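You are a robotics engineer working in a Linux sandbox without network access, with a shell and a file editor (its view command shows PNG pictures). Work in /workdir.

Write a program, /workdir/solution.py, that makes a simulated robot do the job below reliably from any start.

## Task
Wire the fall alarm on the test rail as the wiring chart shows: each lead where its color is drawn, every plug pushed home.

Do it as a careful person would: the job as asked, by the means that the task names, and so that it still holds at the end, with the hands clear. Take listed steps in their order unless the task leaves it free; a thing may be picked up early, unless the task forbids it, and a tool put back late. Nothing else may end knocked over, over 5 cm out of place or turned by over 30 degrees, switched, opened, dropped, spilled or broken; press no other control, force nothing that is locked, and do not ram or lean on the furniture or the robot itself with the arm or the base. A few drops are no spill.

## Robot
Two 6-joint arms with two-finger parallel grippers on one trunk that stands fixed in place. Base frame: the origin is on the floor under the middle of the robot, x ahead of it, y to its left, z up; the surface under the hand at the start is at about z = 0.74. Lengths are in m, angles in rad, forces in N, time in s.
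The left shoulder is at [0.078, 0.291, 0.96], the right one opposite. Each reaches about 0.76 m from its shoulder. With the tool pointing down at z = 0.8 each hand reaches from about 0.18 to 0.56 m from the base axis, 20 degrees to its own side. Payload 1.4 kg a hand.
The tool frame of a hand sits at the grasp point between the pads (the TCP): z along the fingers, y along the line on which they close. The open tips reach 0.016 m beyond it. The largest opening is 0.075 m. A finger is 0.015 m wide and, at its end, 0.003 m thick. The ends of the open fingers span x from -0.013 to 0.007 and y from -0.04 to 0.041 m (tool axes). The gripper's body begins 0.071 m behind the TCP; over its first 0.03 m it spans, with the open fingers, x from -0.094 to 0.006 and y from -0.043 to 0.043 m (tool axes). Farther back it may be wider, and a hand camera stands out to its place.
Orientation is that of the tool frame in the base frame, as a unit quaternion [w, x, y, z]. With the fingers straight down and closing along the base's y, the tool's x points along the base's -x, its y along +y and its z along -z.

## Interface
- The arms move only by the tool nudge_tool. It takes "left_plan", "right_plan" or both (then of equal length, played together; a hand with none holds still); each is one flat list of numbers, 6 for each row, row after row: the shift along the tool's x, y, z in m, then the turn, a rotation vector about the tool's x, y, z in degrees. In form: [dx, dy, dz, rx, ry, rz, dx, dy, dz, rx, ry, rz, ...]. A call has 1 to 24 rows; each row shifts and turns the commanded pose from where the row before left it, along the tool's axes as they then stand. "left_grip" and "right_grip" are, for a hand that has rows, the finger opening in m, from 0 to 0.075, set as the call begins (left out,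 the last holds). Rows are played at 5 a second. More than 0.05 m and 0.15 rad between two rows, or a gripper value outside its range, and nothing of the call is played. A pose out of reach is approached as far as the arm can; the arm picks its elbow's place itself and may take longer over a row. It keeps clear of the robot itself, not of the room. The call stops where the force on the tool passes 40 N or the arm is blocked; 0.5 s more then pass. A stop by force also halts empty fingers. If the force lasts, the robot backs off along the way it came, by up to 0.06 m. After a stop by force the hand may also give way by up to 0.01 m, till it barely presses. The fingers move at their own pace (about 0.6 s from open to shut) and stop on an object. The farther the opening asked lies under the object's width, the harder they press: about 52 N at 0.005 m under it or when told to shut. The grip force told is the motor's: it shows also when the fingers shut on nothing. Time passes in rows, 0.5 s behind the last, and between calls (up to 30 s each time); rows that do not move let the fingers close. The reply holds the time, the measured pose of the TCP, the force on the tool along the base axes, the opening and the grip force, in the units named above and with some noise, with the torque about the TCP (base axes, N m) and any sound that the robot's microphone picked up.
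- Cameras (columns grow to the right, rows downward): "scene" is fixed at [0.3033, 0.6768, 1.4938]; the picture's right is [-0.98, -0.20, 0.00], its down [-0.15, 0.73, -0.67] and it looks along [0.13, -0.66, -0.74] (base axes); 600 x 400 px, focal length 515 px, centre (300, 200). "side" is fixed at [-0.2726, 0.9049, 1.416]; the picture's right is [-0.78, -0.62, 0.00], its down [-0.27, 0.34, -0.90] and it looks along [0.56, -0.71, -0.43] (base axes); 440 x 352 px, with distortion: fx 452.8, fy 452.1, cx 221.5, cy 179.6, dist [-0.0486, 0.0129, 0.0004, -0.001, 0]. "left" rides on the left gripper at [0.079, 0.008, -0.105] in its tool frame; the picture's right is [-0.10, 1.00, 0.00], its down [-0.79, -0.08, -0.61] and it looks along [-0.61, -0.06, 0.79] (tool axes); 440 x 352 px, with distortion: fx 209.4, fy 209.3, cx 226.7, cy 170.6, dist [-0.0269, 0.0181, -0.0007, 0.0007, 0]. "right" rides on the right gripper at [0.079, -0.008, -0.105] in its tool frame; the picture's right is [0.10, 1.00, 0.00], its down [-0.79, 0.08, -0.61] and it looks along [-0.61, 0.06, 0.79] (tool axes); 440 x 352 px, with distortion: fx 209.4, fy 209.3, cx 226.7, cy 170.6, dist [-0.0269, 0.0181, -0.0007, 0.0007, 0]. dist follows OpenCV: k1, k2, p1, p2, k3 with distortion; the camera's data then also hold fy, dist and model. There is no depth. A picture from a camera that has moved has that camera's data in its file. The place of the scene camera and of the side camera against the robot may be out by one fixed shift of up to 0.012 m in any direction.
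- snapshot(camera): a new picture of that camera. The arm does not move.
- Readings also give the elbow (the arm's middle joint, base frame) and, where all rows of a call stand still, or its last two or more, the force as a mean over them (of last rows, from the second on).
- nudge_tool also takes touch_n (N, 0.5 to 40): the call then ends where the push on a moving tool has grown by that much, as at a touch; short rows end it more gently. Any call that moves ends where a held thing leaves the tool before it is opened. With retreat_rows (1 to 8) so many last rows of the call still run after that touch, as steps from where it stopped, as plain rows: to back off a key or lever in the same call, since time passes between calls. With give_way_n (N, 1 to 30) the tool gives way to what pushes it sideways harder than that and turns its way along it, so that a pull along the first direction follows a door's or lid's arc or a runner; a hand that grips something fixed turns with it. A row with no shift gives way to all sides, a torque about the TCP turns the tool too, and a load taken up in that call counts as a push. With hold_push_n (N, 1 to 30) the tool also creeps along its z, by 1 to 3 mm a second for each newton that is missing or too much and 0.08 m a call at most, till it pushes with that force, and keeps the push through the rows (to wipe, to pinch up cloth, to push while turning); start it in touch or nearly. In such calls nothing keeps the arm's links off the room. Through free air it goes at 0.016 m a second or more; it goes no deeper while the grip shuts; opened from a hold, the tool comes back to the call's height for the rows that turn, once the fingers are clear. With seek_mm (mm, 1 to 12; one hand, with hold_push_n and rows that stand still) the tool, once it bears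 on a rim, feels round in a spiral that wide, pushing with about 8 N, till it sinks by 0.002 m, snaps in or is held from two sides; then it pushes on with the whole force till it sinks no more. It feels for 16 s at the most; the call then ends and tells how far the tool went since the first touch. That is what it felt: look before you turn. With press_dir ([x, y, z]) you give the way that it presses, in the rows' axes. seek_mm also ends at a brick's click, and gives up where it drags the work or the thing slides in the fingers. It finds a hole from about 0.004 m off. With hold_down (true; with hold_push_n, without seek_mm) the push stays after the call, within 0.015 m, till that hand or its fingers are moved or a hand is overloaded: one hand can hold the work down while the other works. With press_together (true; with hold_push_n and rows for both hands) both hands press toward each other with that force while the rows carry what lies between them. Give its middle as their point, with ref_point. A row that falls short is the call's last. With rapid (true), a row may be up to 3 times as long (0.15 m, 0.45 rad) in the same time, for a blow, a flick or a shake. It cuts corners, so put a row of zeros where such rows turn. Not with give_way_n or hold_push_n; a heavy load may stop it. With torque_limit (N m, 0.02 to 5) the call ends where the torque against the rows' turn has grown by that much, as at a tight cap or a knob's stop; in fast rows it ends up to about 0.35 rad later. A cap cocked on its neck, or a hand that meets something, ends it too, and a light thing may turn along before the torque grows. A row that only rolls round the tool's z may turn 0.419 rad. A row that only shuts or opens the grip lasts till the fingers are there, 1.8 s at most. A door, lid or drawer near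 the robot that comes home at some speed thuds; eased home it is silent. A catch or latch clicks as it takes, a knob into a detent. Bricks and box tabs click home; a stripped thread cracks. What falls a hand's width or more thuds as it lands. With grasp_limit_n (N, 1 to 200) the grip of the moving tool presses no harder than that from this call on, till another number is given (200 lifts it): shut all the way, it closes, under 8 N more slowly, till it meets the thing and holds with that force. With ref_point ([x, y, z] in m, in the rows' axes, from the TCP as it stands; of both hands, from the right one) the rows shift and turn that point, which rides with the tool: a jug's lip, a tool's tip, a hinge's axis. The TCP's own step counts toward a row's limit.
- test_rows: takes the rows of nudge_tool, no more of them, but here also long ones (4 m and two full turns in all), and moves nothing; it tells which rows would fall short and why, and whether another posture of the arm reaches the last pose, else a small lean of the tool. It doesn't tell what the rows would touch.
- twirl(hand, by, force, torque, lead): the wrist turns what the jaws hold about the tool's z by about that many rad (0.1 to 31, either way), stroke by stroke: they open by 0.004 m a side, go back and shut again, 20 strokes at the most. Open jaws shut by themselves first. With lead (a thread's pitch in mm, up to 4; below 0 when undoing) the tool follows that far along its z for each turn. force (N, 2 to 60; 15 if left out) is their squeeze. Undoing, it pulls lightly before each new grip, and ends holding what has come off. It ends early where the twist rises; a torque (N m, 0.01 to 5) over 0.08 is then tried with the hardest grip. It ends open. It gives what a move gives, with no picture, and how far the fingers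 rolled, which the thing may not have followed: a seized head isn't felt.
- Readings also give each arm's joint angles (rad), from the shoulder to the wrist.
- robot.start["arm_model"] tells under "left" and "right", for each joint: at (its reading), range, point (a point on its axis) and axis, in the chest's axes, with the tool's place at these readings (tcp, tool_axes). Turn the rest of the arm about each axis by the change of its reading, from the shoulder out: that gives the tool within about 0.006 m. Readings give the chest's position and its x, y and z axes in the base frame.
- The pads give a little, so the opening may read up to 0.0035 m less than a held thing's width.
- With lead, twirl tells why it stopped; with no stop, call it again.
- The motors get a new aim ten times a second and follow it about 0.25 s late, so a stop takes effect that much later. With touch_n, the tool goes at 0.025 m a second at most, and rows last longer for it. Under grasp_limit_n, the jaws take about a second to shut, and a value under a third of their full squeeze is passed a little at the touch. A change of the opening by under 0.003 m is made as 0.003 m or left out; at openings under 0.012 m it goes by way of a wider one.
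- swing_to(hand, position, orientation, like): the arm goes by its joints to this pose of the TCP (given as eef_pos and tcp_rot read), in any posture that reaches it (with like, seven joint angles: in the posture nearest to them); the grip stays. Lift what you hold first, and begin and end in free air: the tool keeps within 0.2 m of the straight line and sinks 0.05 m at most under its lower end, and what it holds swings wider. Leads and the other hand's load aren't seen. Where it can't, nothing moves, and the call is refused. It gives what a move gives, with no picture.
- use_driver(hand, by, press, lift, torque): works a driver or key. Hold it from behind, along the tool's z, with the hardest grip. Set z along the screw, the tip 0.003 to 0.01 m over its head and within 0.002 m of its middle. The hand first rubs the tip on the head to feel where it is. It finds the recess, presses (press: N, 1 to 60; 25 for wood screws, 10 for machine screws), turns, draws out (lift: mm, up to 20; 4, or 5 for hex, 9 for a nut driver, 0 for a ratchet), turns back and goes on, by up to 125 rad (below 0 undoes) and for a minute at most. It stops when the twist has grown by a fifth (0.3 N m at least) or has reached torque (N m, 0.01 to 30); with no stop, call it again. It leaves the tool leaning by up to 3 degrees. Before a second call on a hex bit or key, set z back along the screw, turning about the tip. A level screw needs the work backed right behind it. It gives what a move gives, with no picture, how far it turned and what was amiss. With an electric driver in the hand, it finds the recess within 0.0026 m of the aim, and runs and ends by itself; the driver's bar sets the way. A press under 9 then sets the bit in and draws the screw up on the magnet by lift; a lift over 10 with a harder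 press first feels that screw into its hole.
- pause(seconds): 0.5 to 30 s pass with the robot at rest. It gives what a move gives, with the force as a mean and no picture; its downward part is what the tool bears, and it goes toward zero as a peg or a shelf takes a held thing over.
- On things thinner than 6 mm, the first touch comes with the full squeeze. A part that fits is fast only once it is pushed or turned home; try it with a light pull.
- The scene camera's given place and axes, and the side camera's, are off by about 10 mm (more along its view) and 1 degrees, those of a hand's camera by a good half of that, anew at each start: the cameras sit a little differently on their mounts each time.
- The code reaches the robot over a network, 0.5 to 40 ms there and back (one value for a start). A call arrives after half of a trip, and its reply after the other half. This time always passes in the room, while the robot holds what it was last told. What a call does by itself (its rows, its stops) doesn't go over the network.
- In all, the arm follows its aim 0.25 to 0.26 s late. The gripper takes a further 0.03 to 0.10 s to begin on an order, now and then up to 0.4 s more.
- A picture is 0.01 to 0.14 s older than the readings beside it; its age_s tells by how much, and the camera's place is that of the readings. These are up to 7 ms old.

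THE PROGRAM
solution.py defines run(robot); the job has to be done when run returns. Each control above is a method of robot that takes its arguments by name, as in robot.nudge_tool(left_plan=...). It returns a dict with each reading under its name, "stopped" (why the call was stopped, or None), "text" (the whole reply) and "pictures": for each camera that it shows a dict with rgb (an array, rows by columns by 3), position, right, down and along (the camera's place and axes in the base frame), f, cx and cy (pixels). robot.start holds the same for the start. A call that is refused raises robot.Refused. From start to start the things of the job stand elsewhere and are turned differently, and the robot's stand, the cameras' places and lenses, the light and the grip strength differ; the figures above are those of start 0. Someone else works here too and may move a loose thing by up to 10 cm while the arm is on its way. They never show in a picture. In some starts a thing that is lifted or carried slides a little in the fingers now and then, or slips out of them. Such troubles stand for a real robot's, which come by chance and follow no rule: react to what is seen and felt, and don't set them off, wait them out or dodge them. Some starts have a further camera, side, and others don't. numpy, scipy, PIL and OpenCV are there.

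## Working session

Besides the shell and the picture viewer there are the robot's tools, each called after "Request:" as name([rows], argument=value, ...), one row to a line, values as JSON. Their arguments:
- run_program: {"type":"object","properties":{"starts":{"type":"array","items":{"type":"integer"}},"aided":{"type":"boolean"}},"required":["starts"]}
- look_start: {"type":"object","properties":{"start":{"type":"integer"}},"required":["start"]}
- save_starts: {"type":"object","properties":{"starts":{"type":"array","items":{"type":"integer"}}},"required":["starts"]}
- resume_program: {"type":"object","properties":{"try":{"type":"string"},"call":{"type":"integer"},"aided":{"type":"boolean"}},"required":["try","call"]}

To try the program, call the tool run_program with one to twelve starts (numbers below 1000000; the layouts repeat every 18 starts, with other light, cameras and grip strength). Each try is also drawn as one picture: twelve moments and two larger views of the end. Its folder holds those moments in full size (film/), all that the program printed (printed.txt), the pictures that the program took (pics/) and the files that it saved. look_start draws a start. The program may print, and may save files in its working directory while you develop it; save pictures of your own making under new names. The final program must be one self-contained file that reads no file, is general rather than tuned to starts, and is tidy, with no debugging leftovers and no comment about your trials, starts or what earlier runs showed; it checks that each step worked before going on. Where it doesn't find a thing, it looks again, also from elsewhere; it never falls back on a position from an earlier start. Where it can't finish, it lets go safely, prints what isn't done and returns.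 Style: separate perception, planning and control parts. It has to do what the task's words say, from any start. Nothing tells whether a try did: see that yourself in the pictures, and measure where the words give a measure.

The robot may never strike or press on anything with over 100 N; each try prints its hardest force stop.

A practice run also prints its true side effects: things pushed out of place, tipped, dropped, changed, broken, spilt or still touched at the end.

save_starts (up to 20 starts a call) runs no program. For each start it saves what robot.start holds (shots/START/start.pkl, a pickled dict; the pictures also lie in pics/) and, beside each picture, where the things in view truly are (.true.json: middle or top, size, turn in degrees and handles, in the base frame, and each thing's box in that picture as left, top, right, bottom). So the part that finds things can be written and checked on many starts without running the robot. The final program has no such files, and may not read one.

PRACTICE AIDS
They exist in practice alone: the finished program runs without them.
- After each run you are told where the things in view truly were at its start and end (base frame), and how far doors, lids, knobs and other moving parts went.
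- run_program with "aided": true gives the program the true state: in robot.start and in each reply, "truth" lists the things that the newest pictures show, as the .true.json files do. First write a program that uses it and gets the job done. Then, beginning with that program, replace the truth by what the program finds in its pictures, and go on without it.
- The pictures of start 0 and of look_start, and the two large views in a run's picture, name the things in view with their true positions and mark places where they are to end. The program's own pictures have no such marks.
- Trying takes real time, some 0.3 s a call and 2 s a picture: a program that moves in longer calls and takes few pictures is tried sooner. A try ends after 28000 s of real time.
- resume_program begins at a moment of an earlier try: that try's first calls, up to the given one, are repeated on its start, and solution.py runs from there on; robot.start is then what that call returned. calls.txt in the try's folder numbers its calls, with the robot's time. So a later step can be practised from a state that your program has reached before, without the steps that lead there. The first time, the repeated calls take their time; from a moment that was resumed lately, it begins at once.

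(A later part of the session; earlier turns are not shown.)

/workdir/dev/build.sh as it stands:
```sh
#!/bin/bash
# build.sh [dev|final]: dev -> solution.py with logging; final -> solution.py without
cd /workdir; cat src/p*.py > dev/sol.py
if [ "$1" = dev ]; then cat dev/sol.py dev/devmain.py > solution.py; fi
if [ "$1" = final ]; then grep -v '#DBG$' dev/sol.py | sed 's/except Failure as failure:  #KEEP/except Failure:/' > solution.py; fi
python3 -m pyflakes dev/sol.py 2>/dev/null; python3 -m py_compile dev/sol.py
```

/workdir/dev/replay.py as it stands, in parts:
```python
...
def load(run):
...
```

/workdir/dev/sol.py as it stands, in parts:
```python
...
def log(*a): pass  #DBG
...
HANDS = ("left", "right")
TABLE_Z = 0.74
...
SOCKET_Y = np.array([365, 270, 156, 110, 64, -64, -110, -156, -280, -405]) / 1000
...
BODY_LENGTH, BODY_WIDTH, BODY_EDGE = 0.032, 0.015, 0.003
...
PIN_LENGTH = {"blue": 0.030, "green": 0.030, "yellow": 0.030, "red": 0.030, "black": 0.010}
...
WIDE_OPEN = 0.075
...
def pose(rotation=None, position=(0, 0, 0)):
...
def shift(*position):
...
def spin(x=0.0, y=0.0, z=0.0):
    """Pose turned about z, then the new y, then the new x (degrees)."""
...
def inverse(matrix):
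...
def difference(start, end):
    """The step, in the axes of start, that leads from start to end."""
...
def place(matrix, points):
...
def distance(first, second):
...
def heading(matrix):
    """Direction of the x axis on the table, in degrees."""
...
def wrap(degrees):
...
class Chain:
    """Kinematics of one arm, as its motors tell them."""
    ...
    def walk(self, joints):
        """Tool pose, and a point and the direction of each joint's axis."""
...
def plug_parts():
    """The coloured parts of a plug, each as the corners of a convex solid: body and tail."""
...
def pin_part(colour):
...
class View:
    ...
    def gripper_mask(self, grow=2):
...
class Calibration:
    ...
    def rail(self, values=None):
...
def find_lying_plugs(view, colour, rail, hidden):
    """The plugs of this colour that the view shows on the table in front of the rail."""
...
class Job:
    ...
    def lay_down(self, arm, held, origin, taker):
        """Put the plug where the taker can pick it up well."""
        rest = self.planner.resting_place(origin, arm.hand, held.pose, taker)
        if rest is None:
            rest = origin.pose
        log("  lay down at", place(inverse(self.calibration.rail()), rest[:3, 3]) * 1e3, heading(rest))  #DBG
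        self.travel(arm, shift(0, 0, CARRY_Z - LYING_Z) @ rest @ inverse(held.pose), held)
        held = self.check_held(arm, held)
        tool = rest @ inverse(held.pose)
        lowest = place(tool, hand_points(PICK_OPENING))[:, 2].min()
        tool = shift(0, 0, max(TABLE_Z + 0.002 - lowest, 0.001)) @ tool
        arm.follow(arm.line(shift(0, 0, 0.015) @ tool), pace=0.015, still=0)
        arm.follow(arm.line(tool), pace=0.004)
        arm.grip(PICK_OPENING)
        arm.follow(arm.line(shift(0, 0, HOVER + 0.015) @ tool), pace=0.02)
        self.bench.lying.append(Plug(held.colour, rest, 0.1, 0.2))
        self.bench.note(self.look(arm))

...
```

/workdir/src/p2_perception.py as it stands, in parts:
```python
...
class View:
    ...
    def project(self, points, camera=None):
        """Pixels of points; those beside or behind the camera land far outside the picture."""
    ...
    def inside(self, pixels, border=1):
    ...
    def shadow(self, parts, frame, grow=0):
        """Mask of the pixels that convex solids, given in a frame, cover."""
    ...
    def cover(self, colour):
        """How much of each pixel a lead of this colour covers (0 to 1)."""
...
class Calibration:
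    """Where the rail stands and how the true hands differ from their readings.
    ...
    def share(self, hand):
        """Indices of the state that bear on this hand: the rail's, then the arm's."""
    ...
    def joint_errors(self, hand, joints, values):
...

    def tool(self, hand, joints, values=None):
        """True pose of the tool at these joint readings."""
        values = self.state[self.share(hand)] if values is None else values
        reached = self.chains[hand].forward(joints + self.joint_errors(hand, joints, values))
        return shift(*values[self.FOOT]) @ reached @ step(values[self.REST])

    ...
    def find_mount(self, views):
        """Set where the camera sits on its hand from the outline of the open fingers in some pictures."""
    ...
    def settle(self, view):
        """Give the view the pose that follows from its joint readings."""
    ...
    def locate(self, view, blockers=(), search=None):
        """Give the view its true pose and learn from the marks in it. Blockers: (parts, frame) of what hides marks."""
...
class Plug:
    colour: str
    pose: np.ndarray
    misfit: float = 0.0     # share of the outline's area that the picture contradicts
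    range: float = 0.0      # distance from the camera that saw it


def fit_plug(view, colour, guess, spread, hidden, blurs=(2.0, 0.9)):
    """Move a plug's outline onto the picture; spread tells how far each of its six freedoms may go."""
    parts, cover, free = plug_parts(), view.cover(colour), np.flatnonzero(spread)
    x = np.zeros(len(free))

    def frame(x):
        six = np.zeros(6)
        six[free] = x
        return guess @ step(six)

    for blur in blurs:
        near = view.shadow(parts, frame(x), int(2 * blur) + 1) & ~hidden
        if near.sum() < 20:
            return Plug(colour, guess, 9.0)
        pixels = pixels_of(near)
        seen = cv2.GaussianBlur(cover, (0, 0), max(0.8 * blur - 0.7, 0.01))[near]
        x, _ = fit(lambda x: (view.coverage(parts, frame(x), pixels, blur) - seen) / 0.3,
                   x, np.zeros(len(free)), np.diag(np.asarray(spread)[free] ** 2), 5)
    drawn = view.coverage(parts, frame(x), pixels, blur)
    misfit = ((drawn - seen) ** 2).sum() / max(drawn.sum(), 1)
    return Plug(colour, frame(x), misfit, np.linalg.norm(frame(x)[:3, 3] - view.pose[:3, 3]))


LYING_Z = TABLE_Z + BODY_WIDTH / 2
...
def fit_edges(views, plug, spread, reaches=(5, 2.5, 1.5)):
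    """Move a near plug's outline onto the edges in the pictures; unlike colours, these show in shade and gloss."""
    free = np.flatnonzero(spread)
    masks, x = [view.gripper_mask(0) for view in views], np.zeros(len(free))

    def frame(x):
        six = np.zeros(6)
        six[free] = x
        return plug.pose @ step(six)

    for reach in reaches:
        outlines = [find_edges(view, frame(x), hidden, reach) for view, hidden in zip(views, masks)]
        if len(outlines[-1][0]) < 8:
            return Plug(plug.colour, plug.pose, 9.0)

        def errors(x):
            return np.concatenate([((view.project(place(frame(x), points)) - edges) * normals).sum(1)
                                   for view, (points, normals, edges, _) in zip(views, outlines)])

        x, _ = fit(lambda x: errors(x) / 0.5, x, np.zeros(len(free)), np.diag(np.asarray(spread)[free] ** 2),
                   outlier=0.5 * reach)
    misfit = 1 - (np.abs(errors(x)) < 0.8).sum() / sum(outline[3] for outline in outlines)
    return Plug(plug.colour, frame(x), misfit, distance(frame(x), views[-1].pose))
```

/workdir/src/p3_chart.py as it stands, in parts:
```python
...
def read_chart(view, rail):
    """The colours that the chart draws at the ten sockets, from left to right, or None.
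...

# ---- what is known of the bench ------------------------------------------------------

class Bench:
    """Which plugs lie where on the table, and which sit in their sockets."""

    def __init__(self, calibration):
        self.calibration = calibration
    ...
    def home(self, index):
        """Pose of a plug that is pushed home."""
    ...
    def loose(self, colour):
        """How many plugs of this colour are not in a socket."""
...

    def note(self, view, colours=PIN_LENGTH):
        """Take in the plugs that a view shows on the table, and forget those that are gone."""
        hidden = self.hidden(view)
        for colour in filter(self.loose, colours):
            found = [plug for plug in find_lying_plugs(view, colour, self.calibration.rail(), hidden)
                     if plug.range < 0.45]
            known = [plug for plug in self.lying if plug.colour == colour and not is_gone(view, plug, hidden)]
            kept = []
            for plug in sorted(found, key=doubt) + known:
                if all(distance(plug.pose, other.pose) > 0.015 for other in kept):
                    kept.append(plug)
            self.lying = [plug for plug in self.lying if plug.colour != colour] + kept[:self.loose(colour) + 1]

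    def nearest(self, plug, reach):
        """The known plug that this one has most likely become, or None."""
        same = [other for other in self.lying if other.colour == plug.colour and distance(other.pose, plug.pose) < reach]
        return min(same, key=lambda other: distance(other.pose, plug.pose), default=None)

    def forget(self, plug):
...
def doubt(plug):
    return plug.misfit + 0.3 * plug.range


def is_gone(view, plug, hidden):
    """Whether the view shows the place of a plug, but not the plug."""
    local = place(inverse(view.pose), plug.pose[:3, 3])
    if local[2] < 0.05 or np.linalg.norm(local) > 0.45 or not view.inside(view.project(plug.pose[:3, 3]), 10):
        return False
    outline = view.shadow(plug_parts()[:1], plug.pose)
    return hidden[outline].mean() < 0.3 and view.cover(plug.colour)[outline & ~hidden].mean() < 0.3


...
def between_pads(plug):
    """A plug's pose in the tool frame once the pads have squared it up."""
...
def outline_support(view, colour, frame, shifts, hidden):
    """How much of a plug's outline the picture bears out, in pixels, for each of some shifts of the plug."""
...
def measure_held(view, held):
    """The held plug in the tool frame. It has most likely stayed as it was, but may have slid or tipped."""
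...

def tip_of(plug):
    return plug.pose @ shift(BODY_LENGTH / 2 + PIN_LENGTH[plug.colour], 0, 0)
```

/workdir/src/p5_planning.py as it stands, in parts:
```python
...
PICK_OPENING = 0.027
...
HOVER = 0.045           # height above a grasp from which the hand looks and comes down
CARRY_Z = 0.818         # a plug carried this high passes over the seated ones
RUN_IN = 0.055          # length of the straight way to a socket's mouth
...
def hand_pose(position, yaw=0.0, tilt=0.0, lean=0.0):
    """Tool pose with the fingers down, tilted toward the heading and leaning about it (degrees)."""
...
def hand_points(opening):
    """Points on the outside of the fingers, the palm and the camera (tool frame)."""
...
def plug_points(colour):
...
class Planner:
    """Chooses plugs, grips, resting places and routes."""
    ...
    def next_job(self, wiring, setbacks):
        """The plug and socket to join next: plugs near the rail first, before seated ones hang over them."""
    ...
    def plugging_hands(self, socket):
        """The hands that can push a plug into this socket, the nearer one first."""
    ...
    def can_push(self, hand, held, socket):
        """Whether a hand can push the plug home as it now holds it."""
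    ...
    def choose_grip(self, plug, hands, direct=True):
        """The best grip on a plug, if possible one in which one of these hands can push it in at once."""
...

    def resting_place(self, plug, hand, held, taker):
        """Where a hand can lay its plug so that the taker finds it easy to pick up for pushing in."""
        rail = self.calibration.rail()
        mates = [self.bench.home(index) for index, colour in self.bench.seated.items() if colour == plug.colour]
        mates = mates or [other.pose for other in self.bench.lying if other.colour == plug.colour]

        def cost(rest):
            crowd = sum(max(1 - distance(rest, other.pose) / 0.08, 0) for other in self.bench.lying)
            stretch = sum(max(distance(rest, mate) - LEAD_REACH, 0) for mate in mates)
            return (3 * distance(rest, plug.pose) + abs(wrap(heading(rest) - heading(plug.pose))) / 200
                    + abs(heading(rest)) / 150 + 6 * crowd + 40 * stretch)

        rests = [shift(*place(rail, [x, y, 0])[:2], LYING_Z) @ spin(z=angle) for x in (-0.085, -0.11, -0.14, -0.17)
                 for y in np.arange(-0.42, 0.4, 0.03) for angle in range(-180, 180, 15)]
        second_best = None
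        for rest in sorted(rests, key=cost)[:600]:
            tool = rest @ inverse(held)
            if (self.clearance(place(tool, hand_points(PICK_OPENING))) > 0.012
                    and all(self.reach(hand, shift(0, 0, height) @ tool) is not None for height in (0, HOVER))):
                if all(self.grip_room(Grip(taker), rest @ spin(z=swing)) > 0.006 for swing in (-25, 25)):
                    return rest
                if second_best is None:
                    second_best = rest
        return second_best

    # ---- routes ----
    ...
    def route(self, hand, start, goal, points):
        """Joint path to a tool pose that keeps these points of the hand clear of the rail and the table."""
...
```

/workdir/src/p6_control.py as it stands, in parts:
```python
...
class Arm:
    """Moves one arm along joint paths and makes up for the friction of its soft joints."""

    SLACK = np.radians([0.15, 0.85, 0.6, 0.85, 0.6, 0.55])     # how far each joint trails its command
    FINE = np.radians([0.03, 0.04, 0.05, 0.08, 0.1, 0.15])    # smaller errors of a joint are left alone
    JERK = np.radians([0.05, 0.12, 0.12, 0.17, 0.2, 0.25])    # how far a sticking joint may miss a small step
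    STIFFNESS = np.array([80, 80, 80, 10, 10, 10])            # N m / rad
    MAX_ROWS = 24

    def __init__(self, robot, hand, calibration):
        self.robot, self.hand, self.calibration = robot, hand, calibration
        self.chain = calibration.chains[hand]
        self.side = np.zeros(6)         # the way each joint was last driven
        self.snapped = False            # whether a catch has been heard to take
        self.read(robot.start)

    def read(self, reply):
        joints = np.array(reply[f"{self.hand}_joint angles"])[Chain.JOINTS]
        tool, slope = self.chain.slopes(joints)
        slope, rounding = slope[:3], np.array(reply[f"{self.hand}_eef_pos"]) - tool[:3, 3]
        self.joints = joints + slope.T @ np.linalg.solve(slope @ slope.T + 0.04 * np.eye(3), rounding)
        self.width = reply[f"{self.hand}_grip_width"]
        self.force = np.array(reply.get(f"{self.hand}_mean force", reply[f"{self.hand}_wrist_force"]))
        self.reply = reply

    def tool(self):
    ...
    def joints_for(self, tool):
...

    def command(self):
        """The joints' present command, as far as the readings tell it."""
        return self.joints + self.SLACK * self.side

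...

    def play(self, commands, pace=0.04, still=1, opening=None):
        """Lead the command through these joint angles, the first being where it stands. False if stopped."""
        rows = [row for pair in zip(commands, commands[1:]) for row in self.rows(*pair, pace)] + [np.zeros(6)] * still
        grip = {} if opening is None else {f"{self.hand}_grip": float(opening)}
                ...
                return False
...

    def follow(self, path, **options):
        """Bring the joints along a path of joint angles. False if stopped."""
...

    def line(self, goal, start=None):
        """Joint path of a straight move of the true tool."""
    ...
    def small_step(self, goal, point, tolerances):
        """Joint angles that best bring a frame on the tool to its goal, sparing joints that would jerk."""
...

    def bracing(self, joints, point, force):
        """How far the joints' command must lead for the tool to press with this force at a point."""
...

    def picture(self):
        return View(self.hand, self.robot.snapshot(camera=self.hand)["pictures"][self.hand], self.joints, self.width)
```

```bash
cd /workdir; awk '$1>=375 && $1<=468' runs/009_start0/log.txt | grep -v -E "look|STOP" | cut -c1-100 | awk 'NR%2==1 || /snap|held/'; python3 - <<'E'
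import pickle,numpy as np
L=pickle.load(open('/workdir/runs/009_start0/log.pkl','rb'))
for i in (384,386,388,390,392,424,426,428,462,464,465,466): r=L[i][2]; print(i,r['left_wrist_force'],r['left_moment'],r['left_grip_width'],r['left_grasp_force'])
E
```

```text
376    at -28 [-25.    3.1   4.1   0.4  -0.7   0.2]
377    held [ 2.   0.1 -1.5  0.4  3.1  0. ] misfit 0.15 width 0.0139
378    at -0.021 [-21.3  -0.3  -0.5   1.    2.6   0.2] [ 1.  1. -1.  1.  1.  1.]
380    at -0.01 [-7.5  1.1  2.9  1.7 -0.5  0.1] [ 1.  1. -1. -1.  1.  1.]
381    held [-0.6  0.   0.2 -0.6  0.1  0.2] misfit 0.25 width 0.0139
382    at -0.006 [-8.2  1.1 -1.6  1.2 -0.1  0.3] [ 1.  1. -1. -1.  1.  1.]
384    push 0 [ 2.9  2.6  4.9  1.2 -1.5  0.3] [-2.6 -0.4  0.8]
386    push 3 [ 4.2  2.2 -1.2  0.7  0.1  0.4] [-7.7 -0.1  1.6]
388    push 9 [ 5.7  1.7  0.2  0.6 -0.2  0.3] [-12.8   0.2   0.9]
390    push 15 [ 6.   1.6 -0.   0.6 -0.1  0.3] [-16.7  -1.1   4.4]
392    push 21 [ 6.2  1.7 -0.   0.4 -0.1  0.6] [-16.9  -1.    6.6]
394    push 27 [ 6.3 -1.3  2.4  0.3 -0.4  0.3] [-1.3 -0.2 -0.3]
396    push 27 [14.7 -1.7  4.   0.1 -1.6 -0.1] [ 0.4 -0.8 -0.5]
398    push 30 [15.4 -1.8  4.6  0.3 -1.7 -0.1] [ 4.3  0.7 -5.8]
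400    push 33 [16.1 -1.8  4.6  0.5 -1.9  0.1] [ 5.   0.7 -6.9]
402    push 39 [17.  -1.8  4.6  0.7 -2.5  0.1] [ 2.5 -0.3 -5.5]
404    held [ 0.2 -0.  -0.5  0.2  2.8 -0.1] misfit 0.28 width 0.0141
406    at -28 [-28.1   2.4   4.1   0.   -0.5   0.1]
407    held [ 0.8 -0.1 -0.9  0.4  5.7 -0.1] misfit 0.36 width 0.0141
408    at -0.021 [-35.4  -3.2  -7.5   0.5   2.9  -0. ] [ 1.  1.  1. -1.  1.  1.]
410    at -0.01 [-1.4  3.4  9.3  1.5 -2.5  0.2] [ 1.  1. -1.  1.  1.  1.]
411    held [-0.2 -0.1  0.3  0.7 -1.4 -0.2] misfit 0.38 width 0.0141
412    at -0.006 [-6.6 -0.6  0.6  1.1 -0.1  0.1] [ 1.  1. -1.  1.  1.  1.]
414    push 0 [-7.8 -0.  -2.2  0.6  0.7  0.2] [-1.7 -0.1  1.3]
416    push 0 [-3.9 -0.3 -2.6  0.3  0.7  0.2] [-1.8 -0.8  0.9]
418    push 3 [ 5.4  0.2  4.1  0.3 -0.7  0.1] [-4.2 -0.1  0.8]
420    push 3 [15.3 -1.4  1.3 -0.4 -0.4 -0.2] [-6.9 -0.9  2.5]
422    push 6 [16.6 -1.5  1.5 -0.5  0.2 -0.1] [-11.3   0.1   3.9]
424    push 9 [17.9 -1.9  1.9 -0.6  0.1 -0.1] [-17.1  -0.7   4.6]
426    push 15 [17.9 -1.8  1.8 -0.6  0.3 -0.1] [-17.3  -2.2   5.4]
428    push 21 [18.1 -1.8  1.5 -0.6  0.3 -0.1] [-18.9  -1.3   8.8]
430    push 27 [16.6 -1.5  1.4 -0.6  0.5  0.1] [ 1.2 -0.2 -1.6]
432    push 30 [18.6 -2.1  3.5 -0.3 -0.5  0. ] [ 3.4  0.1 -3.9]
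434    push 36 [19.6 -2.1  4.2  0.3 -1.7  0.1] [ 3.2  0.6 -5.7]
436    push 39 [21.4 -2.   4.8  0.7 -2.1  0. ] [ 7.5  2.2 -7.8]
438    held [ 0.2  0.1 -0.4 -0.5  1.9  0.2] misfit 0.15 width 0.0139
440    at -28 [-26.7   2.2   3.6   0.3  -0.6   0.1]
441    held [ 1.1  0.1 -0.9 -0.9  5.9 -0. ] misfit 0.14 width 0.0141
442    at -0.021 [-26.7  -1.   -2.3  -0.3   1.4   0.4] [ 1.  1.  1. -1.  1.  1.]
444    at -0.01 [-9.   1.9  2.6  0.7 -2.   0.1] [ 1.  1. -1. -1.  1.  1.]
445    held [-1.1 -0.1  0.1 -0.1  0.7  0.2] misfit 0.00 width 0.0141
446    at -0.006 [-7.7 -3.2  1.3  2.8 -1.  -0.4] [ 1.  1. -1. -1.  1. -1.]
448    push 0 [ 4.5  1.7  5.1  2.2 -1.4 -0.3] [-2.  -0.4  1.2]
450    push 0 [ 7.8 -0.5 -2.8  1.1  0.3 -0.4] [-2.5 -0.3 -0.1]
452    push 3 [12.2 -1.5 -2.2  0.9  0.  -0.6] [-3.5 -0.9 -0.8]
454    push 3 [16.3 -1.4 -2.5  0.8  0.  -0.7] [-6.5 -0.5  0.8]
456    push 6 [18.3 -1.6 -1.8  0.7 -0.2 -0.6] [-9.4 -0.7  1.2]
458    push 9 [25.3 -1.7 -0.9  0.8 -0.4 -0.7] [-12.1  -0.9   0. ]
460    push 12 [26.  -1.5 -1.   0.7 -0.2 -0.6] [-13.5  -1.2   1.8]
462    push 18 [26.6 -1.7 -1.2  0.5 -0.2 -0.5] [-14.8  -0.6   2.4]
464    push 24 [27.8 -2.  -1.   0.5 -0.2 -0.5] [-16.9  -1.3   3.9]
466    heard snap
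468    held [-1.1 -0.  -0.3  0.   2.6  0.1] misfit 0.00 width 0.0139
384 [-2.6, -0.4, 0.8] [0.06, -0.05, 0.04] 0.0139 52.1
386 [-7.7, -0.1, 1.6] [0.01, -0.07, 0.04] 0.0139 52.0
388 [-12.8, 0.2, 0.9] [0.01, 0.04, 0.0] 0.0139 51.9
390 [-16.7, -1.1, 4.4] [0.0, -0.13, 0.03] 0.0139 52.0
392 [-16.9, -1.0, 6.6] [0.03, -0.28, -0.01] 0.0139 52.0
424 [-17.1, -0.7, 4.6] [0.03, -0.45, -0.07] 0.0141 51.8
426 [-17.3, -2.2, 5.4] [0.05, -0.45, -0.04] 0.0141 52.4
428 [-18.9, -1.3, 8.8] [0.02, -0.43, -0.03] 0.0139 51.6
462 [-14.8, -0.6, 2.4] [0.04, -0.06, -0.01] 0.0139 52.2
464 [-16.9, -1.3, 3.9] [0.03, -0.14, -0.05] 0.0139 51.9
465 [-11.7, -1.0, -0.2] [0.01, 0.04, 0.01] 0.0139 52.3
466 [-14.4, -1.8, 3.4] [0.07, -0.08, -0.01] 0.0139 51.4
```

```bash
cd /workdir; cat dev/replay8.py; cat dev/t_plug.py | head -50; ls shots shots/1 shots/1/pics; ls /tmp/v8.pkl; python3 -c "
import json;d=json.load(open('/workdir/shots/1/pics/000_scene.true.json'));print(str(d)[:900])"
```

```text
"""rebuild calibration + views of the survey logs runs/008_*"""
import sys,time; sys.path.insert(0,'/workdir/dev')
from sol import *
import pickle
class Fake:
    def __init__(s,st): s.start=st
def load(n):
    L=pickle.load(open(f'/workdir/runs/008_start{n}/log.pkl','rb')); st=L[0][2]
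    cal=Calibration(st,{h:Chain(st,h) for h in HANDS}); arms={h:Arm(Fake(st),h,cal) for h in HANDS}
    V={h:[] for h in HANDS}
    for name,kw,r in L[1:]:
        if name=='nudge_tool':
            for h in HANDS: arms[h].read(r)
        if name=='snapshot':
            h=kw['camera']; V[h].append((View(h,r['pictures'][h],arms[h].joints,arms[h].width),arms[h].joints))
    for h in HANDS:
        cal.find_mount([v for v,q in V[h][:5]])
        for n,k in enumerate((0,1,4,2,3)):
            v,q=V[h][k]
            s=dict(reach=(0.14,0.04),depths=np.arange(-0.06,0.061,0.01),rolls=(-4,-2,0,2,4),yaws=(-8,-4,0,4,8)) if n==0 else dict(reach=(0.02,0.02),depths=(-0.01,0,0.01),rolls=(-1.5,0,1.5),yaws=(0,)) if n<3 else None
            cal.locate(v,search=s)
        for v,q in V[h][:5]: cal.settle(v)
        for v,q in V[h][5:]: cal.locate(v)
    return cal,V,st
if __name__=='__main__':
    pickle.dump([load(n) for n in range(9)],open('/tmp/v8.pkl','wb'))
import sys,time; sys.path.insert(0,'/workdir/dev')
from sol import *
import sol,pickle
np.set_printoptions(suppress=True,linewidth=220,precision=2)
OUT=pickle.load(open('/tmp/cal.pkl','rb'))
def true_plugs(truth):
    out=[]
    for t in (truth['things'] if isinstance(truth,dict) else truth):
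        if t['name'].endswith('plug'):
            c=t['name'].split()[0]; P=shift(*t['centre'])@spin(z=t['yaw']+90)
            out.append((c,P))
    return out
if __name__=='__main__':
  R=[]
  for run,cal,V in OUT:
    T=true_plugs(pickle.load(open(f'shots/{run}/start.pkl','rb')).get('truth') or __import__('json').load(open(f'shots/{run}/pics/000_scene.true.json')))
    for k,v in enumerate(V):
        if k%34<6: continue
        v.covers={}
        t=time.time(); hid=v.gripper_mask(2); line=f'{run} {k} m{len(v.marks)}'
        for c in PIN_LENGTH:
            for p in find_lying_plugs(v,c,cal.rail(),hid):
                ds=[difference(P,p.pose) for cc,P in T if cc==c]
                d=min(ds,key=lambda d:np.linalg.norm(d[:2])) if ds else np.full(6,9.)
                line+=' | %s %.1f %.1f %.0f m%.2f r%.0f'%(c[:3],d[0]*1e3,d[1]*1e3,np.degrees(d[5]),p.misfit,p.range*100)
                R.append((run,k,c,d,p))
        print(line,'%.1fs'%(time.time()-t))
  pickle.dump(R,open('/tmp/plugs.pkl','wb'))
shots:
0
1
10
11
12
13
14
15
16
17
2
3
4
5
6
7
8
9

shots/1:
pics
start.pkl

shots/1/pics:
000_left.json
000_left.png
000_left.true.json
000_right.json
000_right.png
000_right.true.json
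000_scene.json
000_scene.png
000_scene.true.json
000_side.json
000_side.png
000_side.true.json
/tmp/v8.pkl
{'time_s': 0.0, 'things': [{'name': 'blue lead', 'centre': [0.38, 0.123, 0.743], 'corners': [[0.366, 0.207, 0.742], [0.358, 0.025, 0.747], [0.408, 0.026, 0.747], [0.395, 0.207, 0.742]], 'top_z': 0.748, 'box': [247, 157, 282, 213]}, {'name': 'blue plug', 'centre': [0.409, -0.007, 0.747], 'size': [0.015, 0.015, 0.07], 'yaw': -178.0, 'tilt': 90, 'foot_top_z': [0.74, 0.755], 'box': [280, 208, 291, 232]}, {'name': 'blue plug', 'centre': [0.359, -0.008, 0.747], 'size': [0.015, 0.015, 0.07], 'yaw': -178.0, 'tilt': 90, 'foot_top_z': [0.74, 0.755], 'box': [260, 213, 271, 237]}, {'name': 'green lead', 'centre': [0.487, 0.255, 0.743], 'corners': [[0.457, 0.158, 0.747], [0.507, 0.156, 0.747], [0.506, 0.334, 0.742], [0.47, 0.337, 0.742]], 'top_z': 0.748, 'box': [274, 117, 306, 164]}, {'name': 'green plug', 'centre': [0.505, 0.123, 0.747], 'size': [0.015, 0.015, 0.07], 'yaw': 177.0, 'tilt': 90, 'foot_
```

```bash
cd /workdir; cat > dev/t_dir.py <<'E'
import sys,time,json; sys.path.insert(0,'/workdir/dev')
from sol import *
import sol,pickle
np.set_printoptions(suppress=True,linewidth=220,precision=2)
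def true_plugs(n):
    T=json.load(open(f'/workdir/shots/{n}/pics/000_scene.true.json'))['things']
    return [(t['name'].split()[0],shift(*t['centre'])@spin(z=t['yaw']+90)@shift(-0.001 if t['name'][:5]=='black' else -0.011,0,0)) for t in T if t['name'].endswith('plug')]
if __name__=='__main__':
  D=pickle.load(open('/tmp/v8.pkl','rb')); R=[]
  for n,(cal,V,st) in enumerate(D):
    T=true_plugs(n)
    for h in HANDS:
      for k,(v,q) in enumerate(V[h]):
        if k>4: continue
        v.covers={}; hid=v.gripper_mask(2)
        for c in PIN_LENGTH:
            for p in find_lying_plugs(v,c,cal.rail(),hid):
                if p.range>0.45: continue
                ds=[difference(P,p.pose) for cc,P in T if cc==c]
                d=min(ds,key=lambda d:np.linalg.norm(d[:2])) if ds else np.full(6,9.)
                R.append((n,h,k,c,d,p))
  pickle.dump(R,open('/tmp/plugs.pkl','wb'))
  near=[r for r in R if np.linalg.norm(r[4][:2])<0.02]
  print(len(R),'false',[(r[0],r[1][0],r[2],r[3],round(r[5].misfit,2),round(r[5].range,2)) for r in R if np.linalg.norm(r[4][:2])>=0.02])
  print('bad dir',[(r[0],r[1][0],r[2],r[3],int(np.degrees(r[4][5])),round(r[5].misfit,2),round(r[5].range,2),round(getattr(r[5],'sureness',0),2)) for r in near if abs(r[4][5])>0.35])
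  if hasattr(R[0][5],'sureness'): print(np.percentile([r[5].sureness for r in near],[1,5,10,25,50,90]))
E
time python3 dev/t_dir.py
```

```text
515 false [(0, 'r', 2, 'black', np.float64(0.09), np.float64(0.29)), (3, 'l', 3, 'black', np.float64(0.1), np.float64(0.29)), (6, 'l', 4, 'black', np.float64(0.03), np.float64(0.38)), (7, 'l', 4, 'black', np.float64(0.04), np.float64(0.37))]
bad dir [(2, 'l', 0, 'blue', -163, np.float64(0.1), np.float64(0.26), 0), (6, 'l', 1, 'yellow', 27, np.float64(0.08), np.float64(0.38), 0)]
real	0m45.212s
user	0m42.771s
sys	0m2.902s
```

```bash
cd /workdir; python3 - <<'E'
def sub(p,old,new,n=1):
    s=open(p).read(); assert s.count(old)>=1,(p,old); open(p,'w').write(s.replace(old,new) if n==0 else s.replace(old,new,n))
p='src/p2_perception.py'
sub(p,'''    range: float = 0.0      # distance from the camera that saw it
''','''    range: float = 0.0      # distance from the camera that saw it; a grazing view counts as a far one


def viewing_range(view, frame):
    sight = view.pose[:3, 3] - frame[:3, 3]
    return sight @ sight / max(sight[2], 0.01)
''')
sub(p,"misfit, np.linalg.norm(frame(x)[:3, 3] - view.pose[:3, 3]))","misfit, viewing_range(view, frame(x)))")
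sub(p,"misfit, distance(frame(x), views[-1].pose))","misfit, viewing_range(views[-1], frame(x)))")
sub(p,'''    def tool(self, hand, joints, values=None):
''','''    def true_joints(self, hand, joints):
        return joints + self.joint_errors(hand, joints, self.state[self.share(hand)])

    def tool(self, hand, joints, values=None):
''')
p='src/p3_chart.py'
s=open(p).read(); a=s.index('    def note('); b=s.index('    def nearest')
s=s[:a]+'''    def note(self, view):
        """Take in the plugs that a view shows on the table, and forget those that are gone."""
        hidden = self.hidden(view)
        for colour in filter(self.loose, PIN_LENGTH):
            known = [plug for plug in self.lying if plug.colour == colour and not is_gone(view, plug, hidden)]
            found = [plug for plug in find_lying_plugs(view, colour, self.calibration.rail(), hidden)
                     if plug.range < FARTHEST_VIEW and not any(is_better_known(other, plug) for other in known)]
            kept = []
            for plug in sorted(found, key=doubt) + known:
                if all(distance(plug.pose, other.pose) > 0.015 for other in kept):
                    kept.append(plug)
            self.lying = [plug for plug in self.lying if plug.colour != colour] + kept[:self.loose(colour) + 1]

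'''+s[b:]
s=s.replace('''    return plug.misfit + 0.3 * plug.range

''','''    return plug.misfit + 0.3 * plug.range


def is_better_known(known, seen):
    """Whether a new sight of a plug is a poorer one that tells nothing new."""
    return doubt(known) + 0.06 < doubt(seen) and distance(known.pose, seen.pose) < 0.025 * seen.range

''')
s=s.replace('''    local = place(inverse(view.pose), plug.pose[:3, 3])
    if local[2] < 0.05 or np.linalg.norm(local) > 0.45 or not view.inside(view.project(plug.pose[:3, 3]), 10):
        return False
''','''    if viewing_range(view, plug.pose) > FARTHEST_VIEW or not view.inside(view.project(plug.pose[:3, 3]), 10):
        return False
''')
s=s.replace('''# ---- what is known of the bench ------------------------------------------------------

''','''# ---- what is known of the bench ------------------------------------------------------

FARTHEST_VIEW = 0.9


''')
s=s.replace('''def tip_of(plug):''','''def measure_seated(view, colour, home, hidden):
    """How far a plug stands out from its home; infinite where it is not there, None where the view does not tell."""
    body = view.shadow(plug_parts()[:1], home)
    if not view.inside(view.project(home[:3, 3]), 20) or hidden[body].mean() > 0.4:
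        return None
    gaps = np.arange(-0.003, PIN_LENGTH[colour], 0.0005)
    shifts = np.array([[-gap, side, 0] for gap in gaps for side in (-0.001, 0, 0.001)])
    gap = -shifts[outline_support(view, colour, home, shifts, hidden).argmax(), 0]
    body = view.shadow(plug_parts()[:1], home @ shift(-gap, 0, 0))
    log("   seated? gap %.1f fill %.2f range %.2f" % (gap * 1e3, view.cover(colour)[body & ~hidden].mean(), viewing_range(view, home)))  #DBG
    return gap if view.cover(colour)[body & ~hidden].mean() > 0.3 else np.inf


def tip_of(plug):''')
open(p,'w').write(s)

p='src/p6_control.py'
sub(p,'''        self.read(robot.start)
''','''        self.read(robot.start)
        self.commanded = self.joints    # where the last move left the command
''')
sub(p,'''        self.force = np.array(reply.get(f"{self.hand}_mean force", reply[f"{self.hand}_wrist_force"]))
        self.reply = reply
''','''        self.force = np.array(reply.get(f"{self.hand}_mean force", reply[f"{self.hand}_wrist_force"]))  #DBG
        self.reply = reply  #DBG
''')
sub(p,'''    def command(self):
        """The joints' present command, as far as the readings tell it."""''','''    def command(self):
        """The joints' present command in free air, as the readings tell it."""''')
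s=open(p).read(); a=s.index('    def play('); b=s.index('    def follow')
s=s[:a]+'''    def play(self, commands, pace=0.04, still=4, opening=None):
        """Lead the command through these joint angles, the first being where it stands. False if stopped."""
        rows = [row for pair in zip(commands, commands[1:]) for row in self.rows(*pair, pace)] + [np.zeros(6)] * still
        grip = {} if opening is None else {f"{self.hand}_grip": float(opening)}
        for first in range(0, len(rows), self.MAX_ROWS):
            plan = np.array(rows[first:first + self.MAX_ROWS]) * np.repeat([1, 180 / np.pi], 3)
            reply = self.robot.nudge_tool(**{f"{self.hand}_plan": plan.ravel().tolist()}, **grip)
            self.read(reply)
            self.snapped |= any(sound in str(reply.get("heard")) for sound in ("snap", "click"))
            if reply.get("heard"): log("   heard", reply["heard"])  #DBG
            if reply["stopped"]:
                log("   STOP", self.hand, reply["stopped"][:70], self.force)  #DBG
                self.side, self.commanded = np.zeros(6), self.joints
                return False
        self.commanded = commands[-1]
        return True

'''+s[b:]
a=s.index('    def bracing('); b=s.index('    def picture')
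s=s[:a]+'''    def stroke(self, point, direction, feed, force):
        """Feed a point of the tool along a direction against a resistance of up to this force.

        The soft wrist takes up the whole force first, and the stiff joints then sweep from behind to
        ahead. The other way round, the push would pass beside the pin and wedge it.
        """
        tool, points, axes = self.chain.walk(self.calibration.true_joints(self.hand, self.joints))
        brace = np.cross(axes, place(tool, point) - points) @ direction * force / self.STIFFNESS
        advances = np.linspace(-0.004, feed + 0.005, 10 if force <= self.LASTING_FORCE else 3)
        path = [self.joints_for(shift(*advance * direction) @ self.tool()) for advance in (*advances, feed / 2)]
        change = path[-2] - path[0]
        self.side = np.where(np.abs(change) > self.FINE, np.sign(change), 0)
        sweep = [joints + self.SLACK * self.side + brace for joints in path[:-1]]
        self.play([self.commanded, *sweep, path[-1]], still=2)

    def relax(self):
        """Stop pressing on what the tool touches."""
        self.play([self.commanded, self.joints], still=0)
        self.side = np.zeros(6)

    def grip(self, opening):
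        return self.play([self.commanded], still=3, opening=opening)

'''+s[b:]
s=s.replace('''    MAX_ROWS = 24
''','''    LASTING_FORCE = 21                                        # a harder push is soon stopped as blocked
    MAX_ROWS = 24
''')
open(p,'w').write(s)
E
cat > src/p7_job.py <<'E'


class Failure(Exception):
    """A step did not work; the text says why."""


class Moved(Failure):
    """A plug does not lie as it was last seen."""


class Worker:
    """One arm with its camera, and what it can do with a plug."""

    # Where the pin aims, beside and above the socket's middle, on each try.
    AIMS = np.array([[0, 0], [0, 0], [0, 2], [0, -2], [2, 0], [-2, 0]]) / 1000
    FORCES = (6, 20, 20, 26, 31, 35)        # N, stroke after stroke
    TOLERANCES = np.r_[0.003, 0.0007, 0.0007, np.radians([3, 1, 1])]

    def __init__(self, arm, bench, planner):
        self.arm, self.hand, self.bench, self.planner = arm, arm.hand, bench, planner
        self.calibration = arm.calibration
        self.held = None        # the plug in the fingers, in the tool frame

    # ---- moving and looking ----

    def travel(self, goal, opening=None):
        """Go to a tool pose by a way through free air."""
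        points = hand_points(max(self.arm.width, opening or 0))
        if self.held:
            points = np.vstack([points, place(self.held.pose, plug_points(self.held.colour))])
        for _ in range(2):
            if self.arm.follow(self.planner.route(self.hand, self.arm.joints, goal, points), opening=opening, still=5):
                return
            self.check_grip()
        raise Failure(f"the {self.hand} arm is blocked")

    def move(self, goal, **options):
        """Go straight to a tool pose."""
        if not self.arm.follow(self.arm.line(goal), **options):
            self.check_grip()
            raise Failure(f"the {self.hand} arm was stopped")

    def look(self):
        view, blockers = self.arm.picture(), self.bench.blockers()
        if self.held:
            blockers.append((plug_parts() + [pin_part(self.held.colour)], self.arm.tool() @ self.held.pose))
        before = self.arm.tool()  #DBG
        self.calibration.locate(view, blockers)
        log("   look", self.hand, len(view.marks), difference(before, self.arm.tool()) * S)  #DBG
        return view

    def check_grip(self):
        if self.held and self.arm.width < BODY_WIDTH - 0.004:
            self.held = None
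            raise Failure("the plug has slipped out")

    def check_held(self):
        """Measure the plug in the fingers anew."""
        self.check_grip()
        before = self.held  #DBG
        self.held = measure_held(self.look(), self.held)
        log("   held", difference(before.pose, self.held.pose) * S, "misfit %.2f width %.4f" % (self.held.misfit, self.arm.width))  #DBG

    def tip_from(self, frame):
        """Where the tip of the held plug is, as a step from a frame."""
        return difference(frame, self.arm.tool() @ tip_of(self.held))

    def tool_for(self, tip):
        return tip @ inverse(tip_of(self.held))

    # ---- picking up and laying down ----

    def pick_up(self, plug, grip):
        """Take a lying plug and lift it."""
        self.travel(grip.tool(plug.pose, PICK_OPENING, HOVER), PICK_OPENING)
        view = self.look()
        self.bench.note(view)
        seen = self.bench.nearest(plug, 0.015)
        if seen is None or abs(wrap(heading(seen.pose) - heading(plug.pose))) > 12:
            raise Moved("the plug is no longer where it was")
        self.bench.forget(seen)
        plug = self.take(seen, grip, view)
        self.move(grip.tool(plug.pose, PICK_OPENING, CARRY_Z - LYING_Z), pace=0.02)
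        self.check_held()

    def take(self, guess, grip, view):
        """Come down on a plug, watching it on the way, and close the fingers. Gives it as it lay."""
        views, above = [view], self.arm.tool()
        try:
            for height, pace in ((0.02, 0.01), (0, 0.004)):
                self.move(grip.tool(self.triangulate(views, guess).pose, PICK_OPENING, height), pace=pace)
                views.append(self.look())
            plug = self.triangulate(views, guess)
            sink = self.arm.tool()[2, 3] - grip.tool(plug.pose, BODY_WIDTH)[2, 3]
            log("   hand off", (inverse(plug.pose) @ self.arm.tool() - inverse(plug.pose) @ grip.tool(plug.pose, PICK_OPENING))[:3, 3] * 1e3)  #DBG
            if sink > 0.0015:
                self.move(shift(0, 0, -min(sink, 0.004)) @ self.arm.tool(), still=2)
            held = Plug(plug.colour, between_pads(inverse(self.arm.tool()) @ plug.pose))
            self.arm.grip(0)
            log("   closed %.4f" % self.arm.width, held.pose[:3, 3] * 1e3)  #DBG
            if not BODY_WIDTH - 0.003 < self.arm.width < BODY_WIDTH:
                raise Failure("the fingers did not close flat on the plug")
        except Failure:
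            self.arm.grip(PICK_OPENING)
            self.move(above, pace=0.02)
            self.bench.note(self.look())
            raise
        self.held = held
        return plug

    def triangulate(self, views, guess):
        for view in views:
            self.calibration.settle(view)
        plug = fit_edges(views, guess, [0.004, 0.004, 0.003 if len(views) > 1 else 0, 0.03, 0.02, 0.1])
        log("   lying", difference(guess.pose, plug.pose) * S, "misfit %.2f" % plug.misfit)  #DBG
        return plug

    def lay_down(self, rest):
        """Put the held plug down on the table."""
        log("  lay down at", place(inverse(self.calibration.rail()), rest[:3, 3]) * 1e3, heading(rest))  #DBG
        self.travel(shift(0, 0, CARRY_Z - LYING_Z) @ rest @ inverse(self.held.pose))
        self.check_held()
        tool = rest @ inverse(self.held.pose)
        lowest = place(tool, hand_points(PICK_OPENING))[:, 2].min()
        tool = shift(0, 0, max(TABLE_Z + 0.002 - lowest, 0.001)) @ tool
        self.move(shift(0, 0, 0.015) @ tool, pace=0.015, still=0)
        self.move(tool, pace=0.004)
        self.bench.lying.append(Plug(self.held.colour, rest, 0.1, 0.5))
        self.let_go(shift(0, 0, HOVER + 0.015))

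    def let_go(self, away):
        """Open the fingers, shift the hand away and look at what it has left."""
        self.held = None
        self.arm.grip(PICK_OPENING)
        self.move(away @ self.arm.tool(), pace=0.02)
        view = self.look()
        self.bench.note(view)
        return view

    # ---- plugging in ----

    def plug_in(self, socket):
        """Carry the held plug to its socket, push it home and let go."""
        mouth = self.bench.socket(socket)
        self.travel(self.tool_for(shift(0, 0, CARRY_Z - mouth[2, 3]) @ mouth @ shift(-RUN_IN, 0, 0)))
        for aim in self.AIMS:
            self.check_held()
            if not self.planner.can_push(self.hand, self.held, socket):
                raise Failure("the plug has moved in the fingers")
            self.line_up(socket, aim)
            if self.push(socket):
                return self.leave(socket)
            self.draw_back(socket)
        raise Failure("the plug does not find its socket")

    def line_up(self, socket, aim):
        """Lead the pin along the socket's axis, measuring and correcting, until its tip has entered."""
        def mouth(depth):
            return self.bench.socket(socket) @ shift(depth, *aim)

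        self.move(self.tool_for(mouth(-RUN_IN)), pace=0.02, still=0)
        self.move(self.tool_for(mouth(-0.028)), pace=0.012)
        log("   at -28", self.tip_from(mouth(0)) * S)  #DBG
        for depth, look in ((-0.019, True), (-0.012, False), (-0.007, True), (-0.004, False), (-0.003, False), (-0.002, False)):
            if look:
                self.check_held()
            error = self.tip_from(mouth(0))
            if error[0] > -0.008 and np.hypot(*error[1:3]) < 0.0008:
                break
            self.arm.follow([self.arm.small_step(mouth(depth), tip_of(self.held), self.TOLERANCES)], pace=0.004, still=3)
            log("   at", depth, self.tip_from(mouth(0)) * S, self.arm.side)  #DBG
        self.check_grip()
        entered = min(0.008, PIN_LENGTH[self.held.colour] / 2)
        self.arm.follow([self.arm.small_step(mouth(entered), tip_of(self.held), self.TOLERANCES)], pace=0.0012, still=1)
        log("   entered", self.tip_from(mouth(0)) * S, self.arm.force)  #DBG

    def push(self, socket):
        """Push the pin in, harder from stroke to stroke. False where it has missed the hole."""
        mouth, length = self.bench.socket(socket), PIN_LENGTH[self.held.colour]
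        self.arm.snapped = False
        for force in self.FORCES:
            feed = np.clip(length + 0.002 - self.tip_from(mouth)[0], 0.004, 0.012)
            self.arm.stroke(self.held.pose[:3, 3], mouth[:3, 0], feed, force)
            log("   push", force, self.tip_from(mouth) * S, self.arm.force, self.arm.reply[self.hand + "_moment"])  #DBG
            if self.arm.snapped:
                break
            self.check_grip()
            if self.tip_from(mouth)[0] < 0.002 + length / 4:
                return False
        return True

    def draw_back(self, socket):
        """Take the pin back from a socket, out of it if need be."""
        mouth = self.bench.socket(socket)
        for force in (4, 12, 20, 20, 26):
            if self.tip_from(mouth)[0] > 0.004:
                self.arm.stroke(self.held.pose[:3, 3], -mouth[:3, 0], 0.012, force)
        self.arm.relax()
        self.move(shift(*-mouth[:3, 0] * (RUN_IN + self.tip_from(mouth)[0])) @ self.arm.tool(), pace=0.01)

    def leave(self, socket):
        """Let go of a plug in a socket, and see whether it is home."""
        colour, snapped = self.held.colour, self.arm.snapped
        self.arm.relax()
        self.check_held()  #DBG
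        self.bench.seated[socket] = colour
        view = self.let_go(shift(-0.012, 0, HOVER))
        gap = measure_seated(view, colour, self.bench.home(socket), view.gripper_mask(0))
        log("  left", socket, "snapped" if snapped else "NOT SNAPPED", gap)  #DBG


# ======================================================================================
# The job
# ======================================================================================

class Job:
    """Finds the rail, the chart and the plugs, and then joins one plug after the other to its socket."""

    SIDE = {"left": 1, "right": -1}
    # Places of the TCP: x, y to the hand's own side, z, tilt.
    PARKED = (0.27, 0.42, 1.0, 0)
    LOOKOUTS = [(0.34, 0.15, 0.93, 25), (0.34, 0.04, 0.93, 25), (0.29, 0.10, 0.92, 0),
                (0.29, 0.33, 0.92, 0), (0.34, 0.32, 0.93, 25)]
    WIDE_SEARCH = dict(reach=(0.14, 0.04), depths=np.arange(-0.07, 0.071, 0.01), rolls=(-4, -2, 0, 2, 4),
                       yaws=(-8, -4, 0, 4, 8))
    NARROW_SEARCH = dict(reach=(0.02, 0.02), depths=(-0.01, 0, 0.01), rolls=(-1.5, 0, 1.5), yaws=(0,))

    def __init__(self, robot):
        self.calibration = Calibration(robot.start, {hand: Chain(robot.start, hand) for hand in HANDS})
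        self.bench = Bench(self.calibration)
        self.planner = Planner(self.calibration, self.bench)
        self.workers = {hand: Worker(Arm(robot, hand, self.calibration), self.bench, self.planner) for hand in HANDS}
        self.wiring = None
        self.parked = set()
        self.setbacks = Counter()

    def lookout(self, hand, x, y, z, tilt):
        return hand_pose([x, self.SIDE[hand] * y, z], tilt=tilt)

    def park(self, hand):
        if hand not in self.parked:
            self.workers[hand].travel(self.lookout(hand, *self.PARKED))
            self.parked.add(hand)

    def use(self, hand):
        """The worker of this hand, with the other one out of its way."""
        self.park(HANDS[1 - HANDS.index(hand)])
        self.parked.discard(hand)
        return self.workers[hand]

    # ---- getting to know the bench ----

    def survey(self):
        """Gauge both arms on the rail, read the chart and find the plugs."""
        views = []
        for hand in HANDS:
            worker, own = self.use(hand), []
            for lookout in self.LOOKOUTS:
                worker.move(self.lookout(hand, *lookout), opening=WIDE_OPEN, still=5)
                own.append(worker.arm.picture())
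            self.calibration.find_mount(own)
            located = 0
            for view in sorted(own, key=lambda view: -view.read_pose[0, 2]):
                search = (self.WIDE_SEARCH, self.NARROW_SEARCH, self.NARROW_SEARCH, None)[min(located, 3)]
                located += self.calibration.locate(view, search=search)
            log("survey", hand, [len(view.marks) for view in own], self.calibration.state[:4] * 1000)  #DBG
            if located < 2:
                raise Failure(f"the {hand} hand's camera does not find the rail")
            self.wiring = self.wiring or self.find_wiring(worker)
            views += own
        if not self.wiring:
            raise Failure("the wiring chart cannot be read")
        for view in views:
            self.calibration.settle(view)
            self.bench.note(view)

    def find_wiring(self, worker):
        for y, z, tilt in ((0.12, 1.02, 46), (0.03, 1.0, 52), (0.2, 1.04, 42)):
            worker.travel(self.lookout(worker.hand, self.calibration.rail()[0, 3] - 0.08, y, z, tilt))
            wiring = read_chart(worker.look(), self.calibration.rail())
            log("chart", wiring)  #DBG
            if wiring:
                return wiring
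        return None

    def search_table(self):
        """Look over the table until a plug that is still to be joined shows."""
        for hand in sorted(HANDS, key=lambda hand: hand in self.parked):
            for lookout in self.LOOKOUTS:
                worker = self.use(hand)
                worker.travel(self.lookout(hand, *lookout), WIDE_OPEN)
                self.bench.note(worker.look())
                if self.planner.next_job(self.wiring, self.setbacks):
                    return

    def inspect(self):
        """Look at every socket once more. True if all the plugs are home."""
        for hand in sorted(HANDS, key=lambda hand: hand in self.parked):
            worker, rail = self.use(hand), self.calibration.rail()
            for y in (0.11, 0.32):
                worker.travel(hand_pose(place(rail, [-0.06, self.SIDE[hand] * y, 0.13]), tilt=10), WIDE_OPEN)
                view = worker.look()
                for socket in np.flatnonzero(abs(SOCKET_Y - self.SIDE[hand] * y) < 0.1):
                    measure_seated(view, self.wiring[socket], self.bench.home(socket), view.gripper_mask(0))
        return True

    # ---- the whole ----

    def join(self, plug, socket):
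        """One step toward getting this plug into this socket."""
        hands = self.planner.plugging_hands(socket)
        grip = self.planner.choose_grip(plug, hands)
        log("JOIN", plug.colour, socket, place(inverse(self.calibration.rail()), plug.pose[:3, 3]) * 1e3, "%.0f" % heading(plug.pose), grip and tuple(vars(grip).values()), "t=%.0f" % max(w.arm.reply["clock"] for w in self.workers.values()))  #DBG
        if grip is None:
            self.bench.forget(plug)
            raise Failure("the plug is out of reach")
        worker = self.use(grip.hand)
        try:
            worker.pick_up(plug, grip)
            if grip.hand in hands and self.planner.can_push(grip.hand, worker.held, socket):
                worker.plug_in(socket)
        finally:
            if worker.held:
                worker.lay_down(self.planner.resting_place(worker.hand, worker.arm.tool(), worker.held, hands[0]))

    def work(self):
        self.survey()
        for _ in range(45):
            if len(self.bench.seated) == len(SOCKET_Y) and self.inspect():
                return
            if not self.planner.next_job(self.wiring, self.setbacks):
                self.search_table()
            job = self.planner.next_job(self.wiring, self.setbacks)
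            if job is None:
                raise Failure("a plug cannot be found")
            try:
                self.join(*job)
            except Failure as failure:
                log("FAILURE", failure)  #DBG
                self.setbacks[job[0].colour] += not isinstance(failure, Moved)


def run(robot):
    job = Job(robot)
    try:
        job.work()
    except Failure as failure:
        print("Not done:", failure)
    for hand in HANDS:
        job.park(hand)
    print("seated", len(job.bench.seated), dict(job.setbacks), "t=%.0f" % max(w.arm.reply["clock"] for w in job.workers.values()))  #DBG
E
python3 - <<'E'
p='/workdir/src/p5_planning.py'; s=open(p).read()
s=s.replace('''    def resting_place(self, plug, hand, held, taker):
        """Where a hand can lay its plug so that the taker finds it easy to pick up for pushing in."""
        rail = self.calibration.rail()
''','''    def resting_place(self, hand, tool, held, taker):
        """Where a hand can lay its plug so that the taker finds it easy to pick up for pushing in."""
        rail, plug = self.calibration.rail(), Plug(held.colour, tool @ held.pose)
        plug.pose = shift(*plug.pose[:2, 3], LYING_Z) @ spin(z=heading(plug.pose))
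''')
s=s.replace('''            tool = rest @ inverse(held)
''','''            tool = rest @ inverse(held.pose)
''')
s=s.replace('''        return second_best
''','''        return plug.pose if second_best is None else second_best
''')
open(p,'w').write(s)
E
dev/build.sh dev
```

```text
(no output)
```

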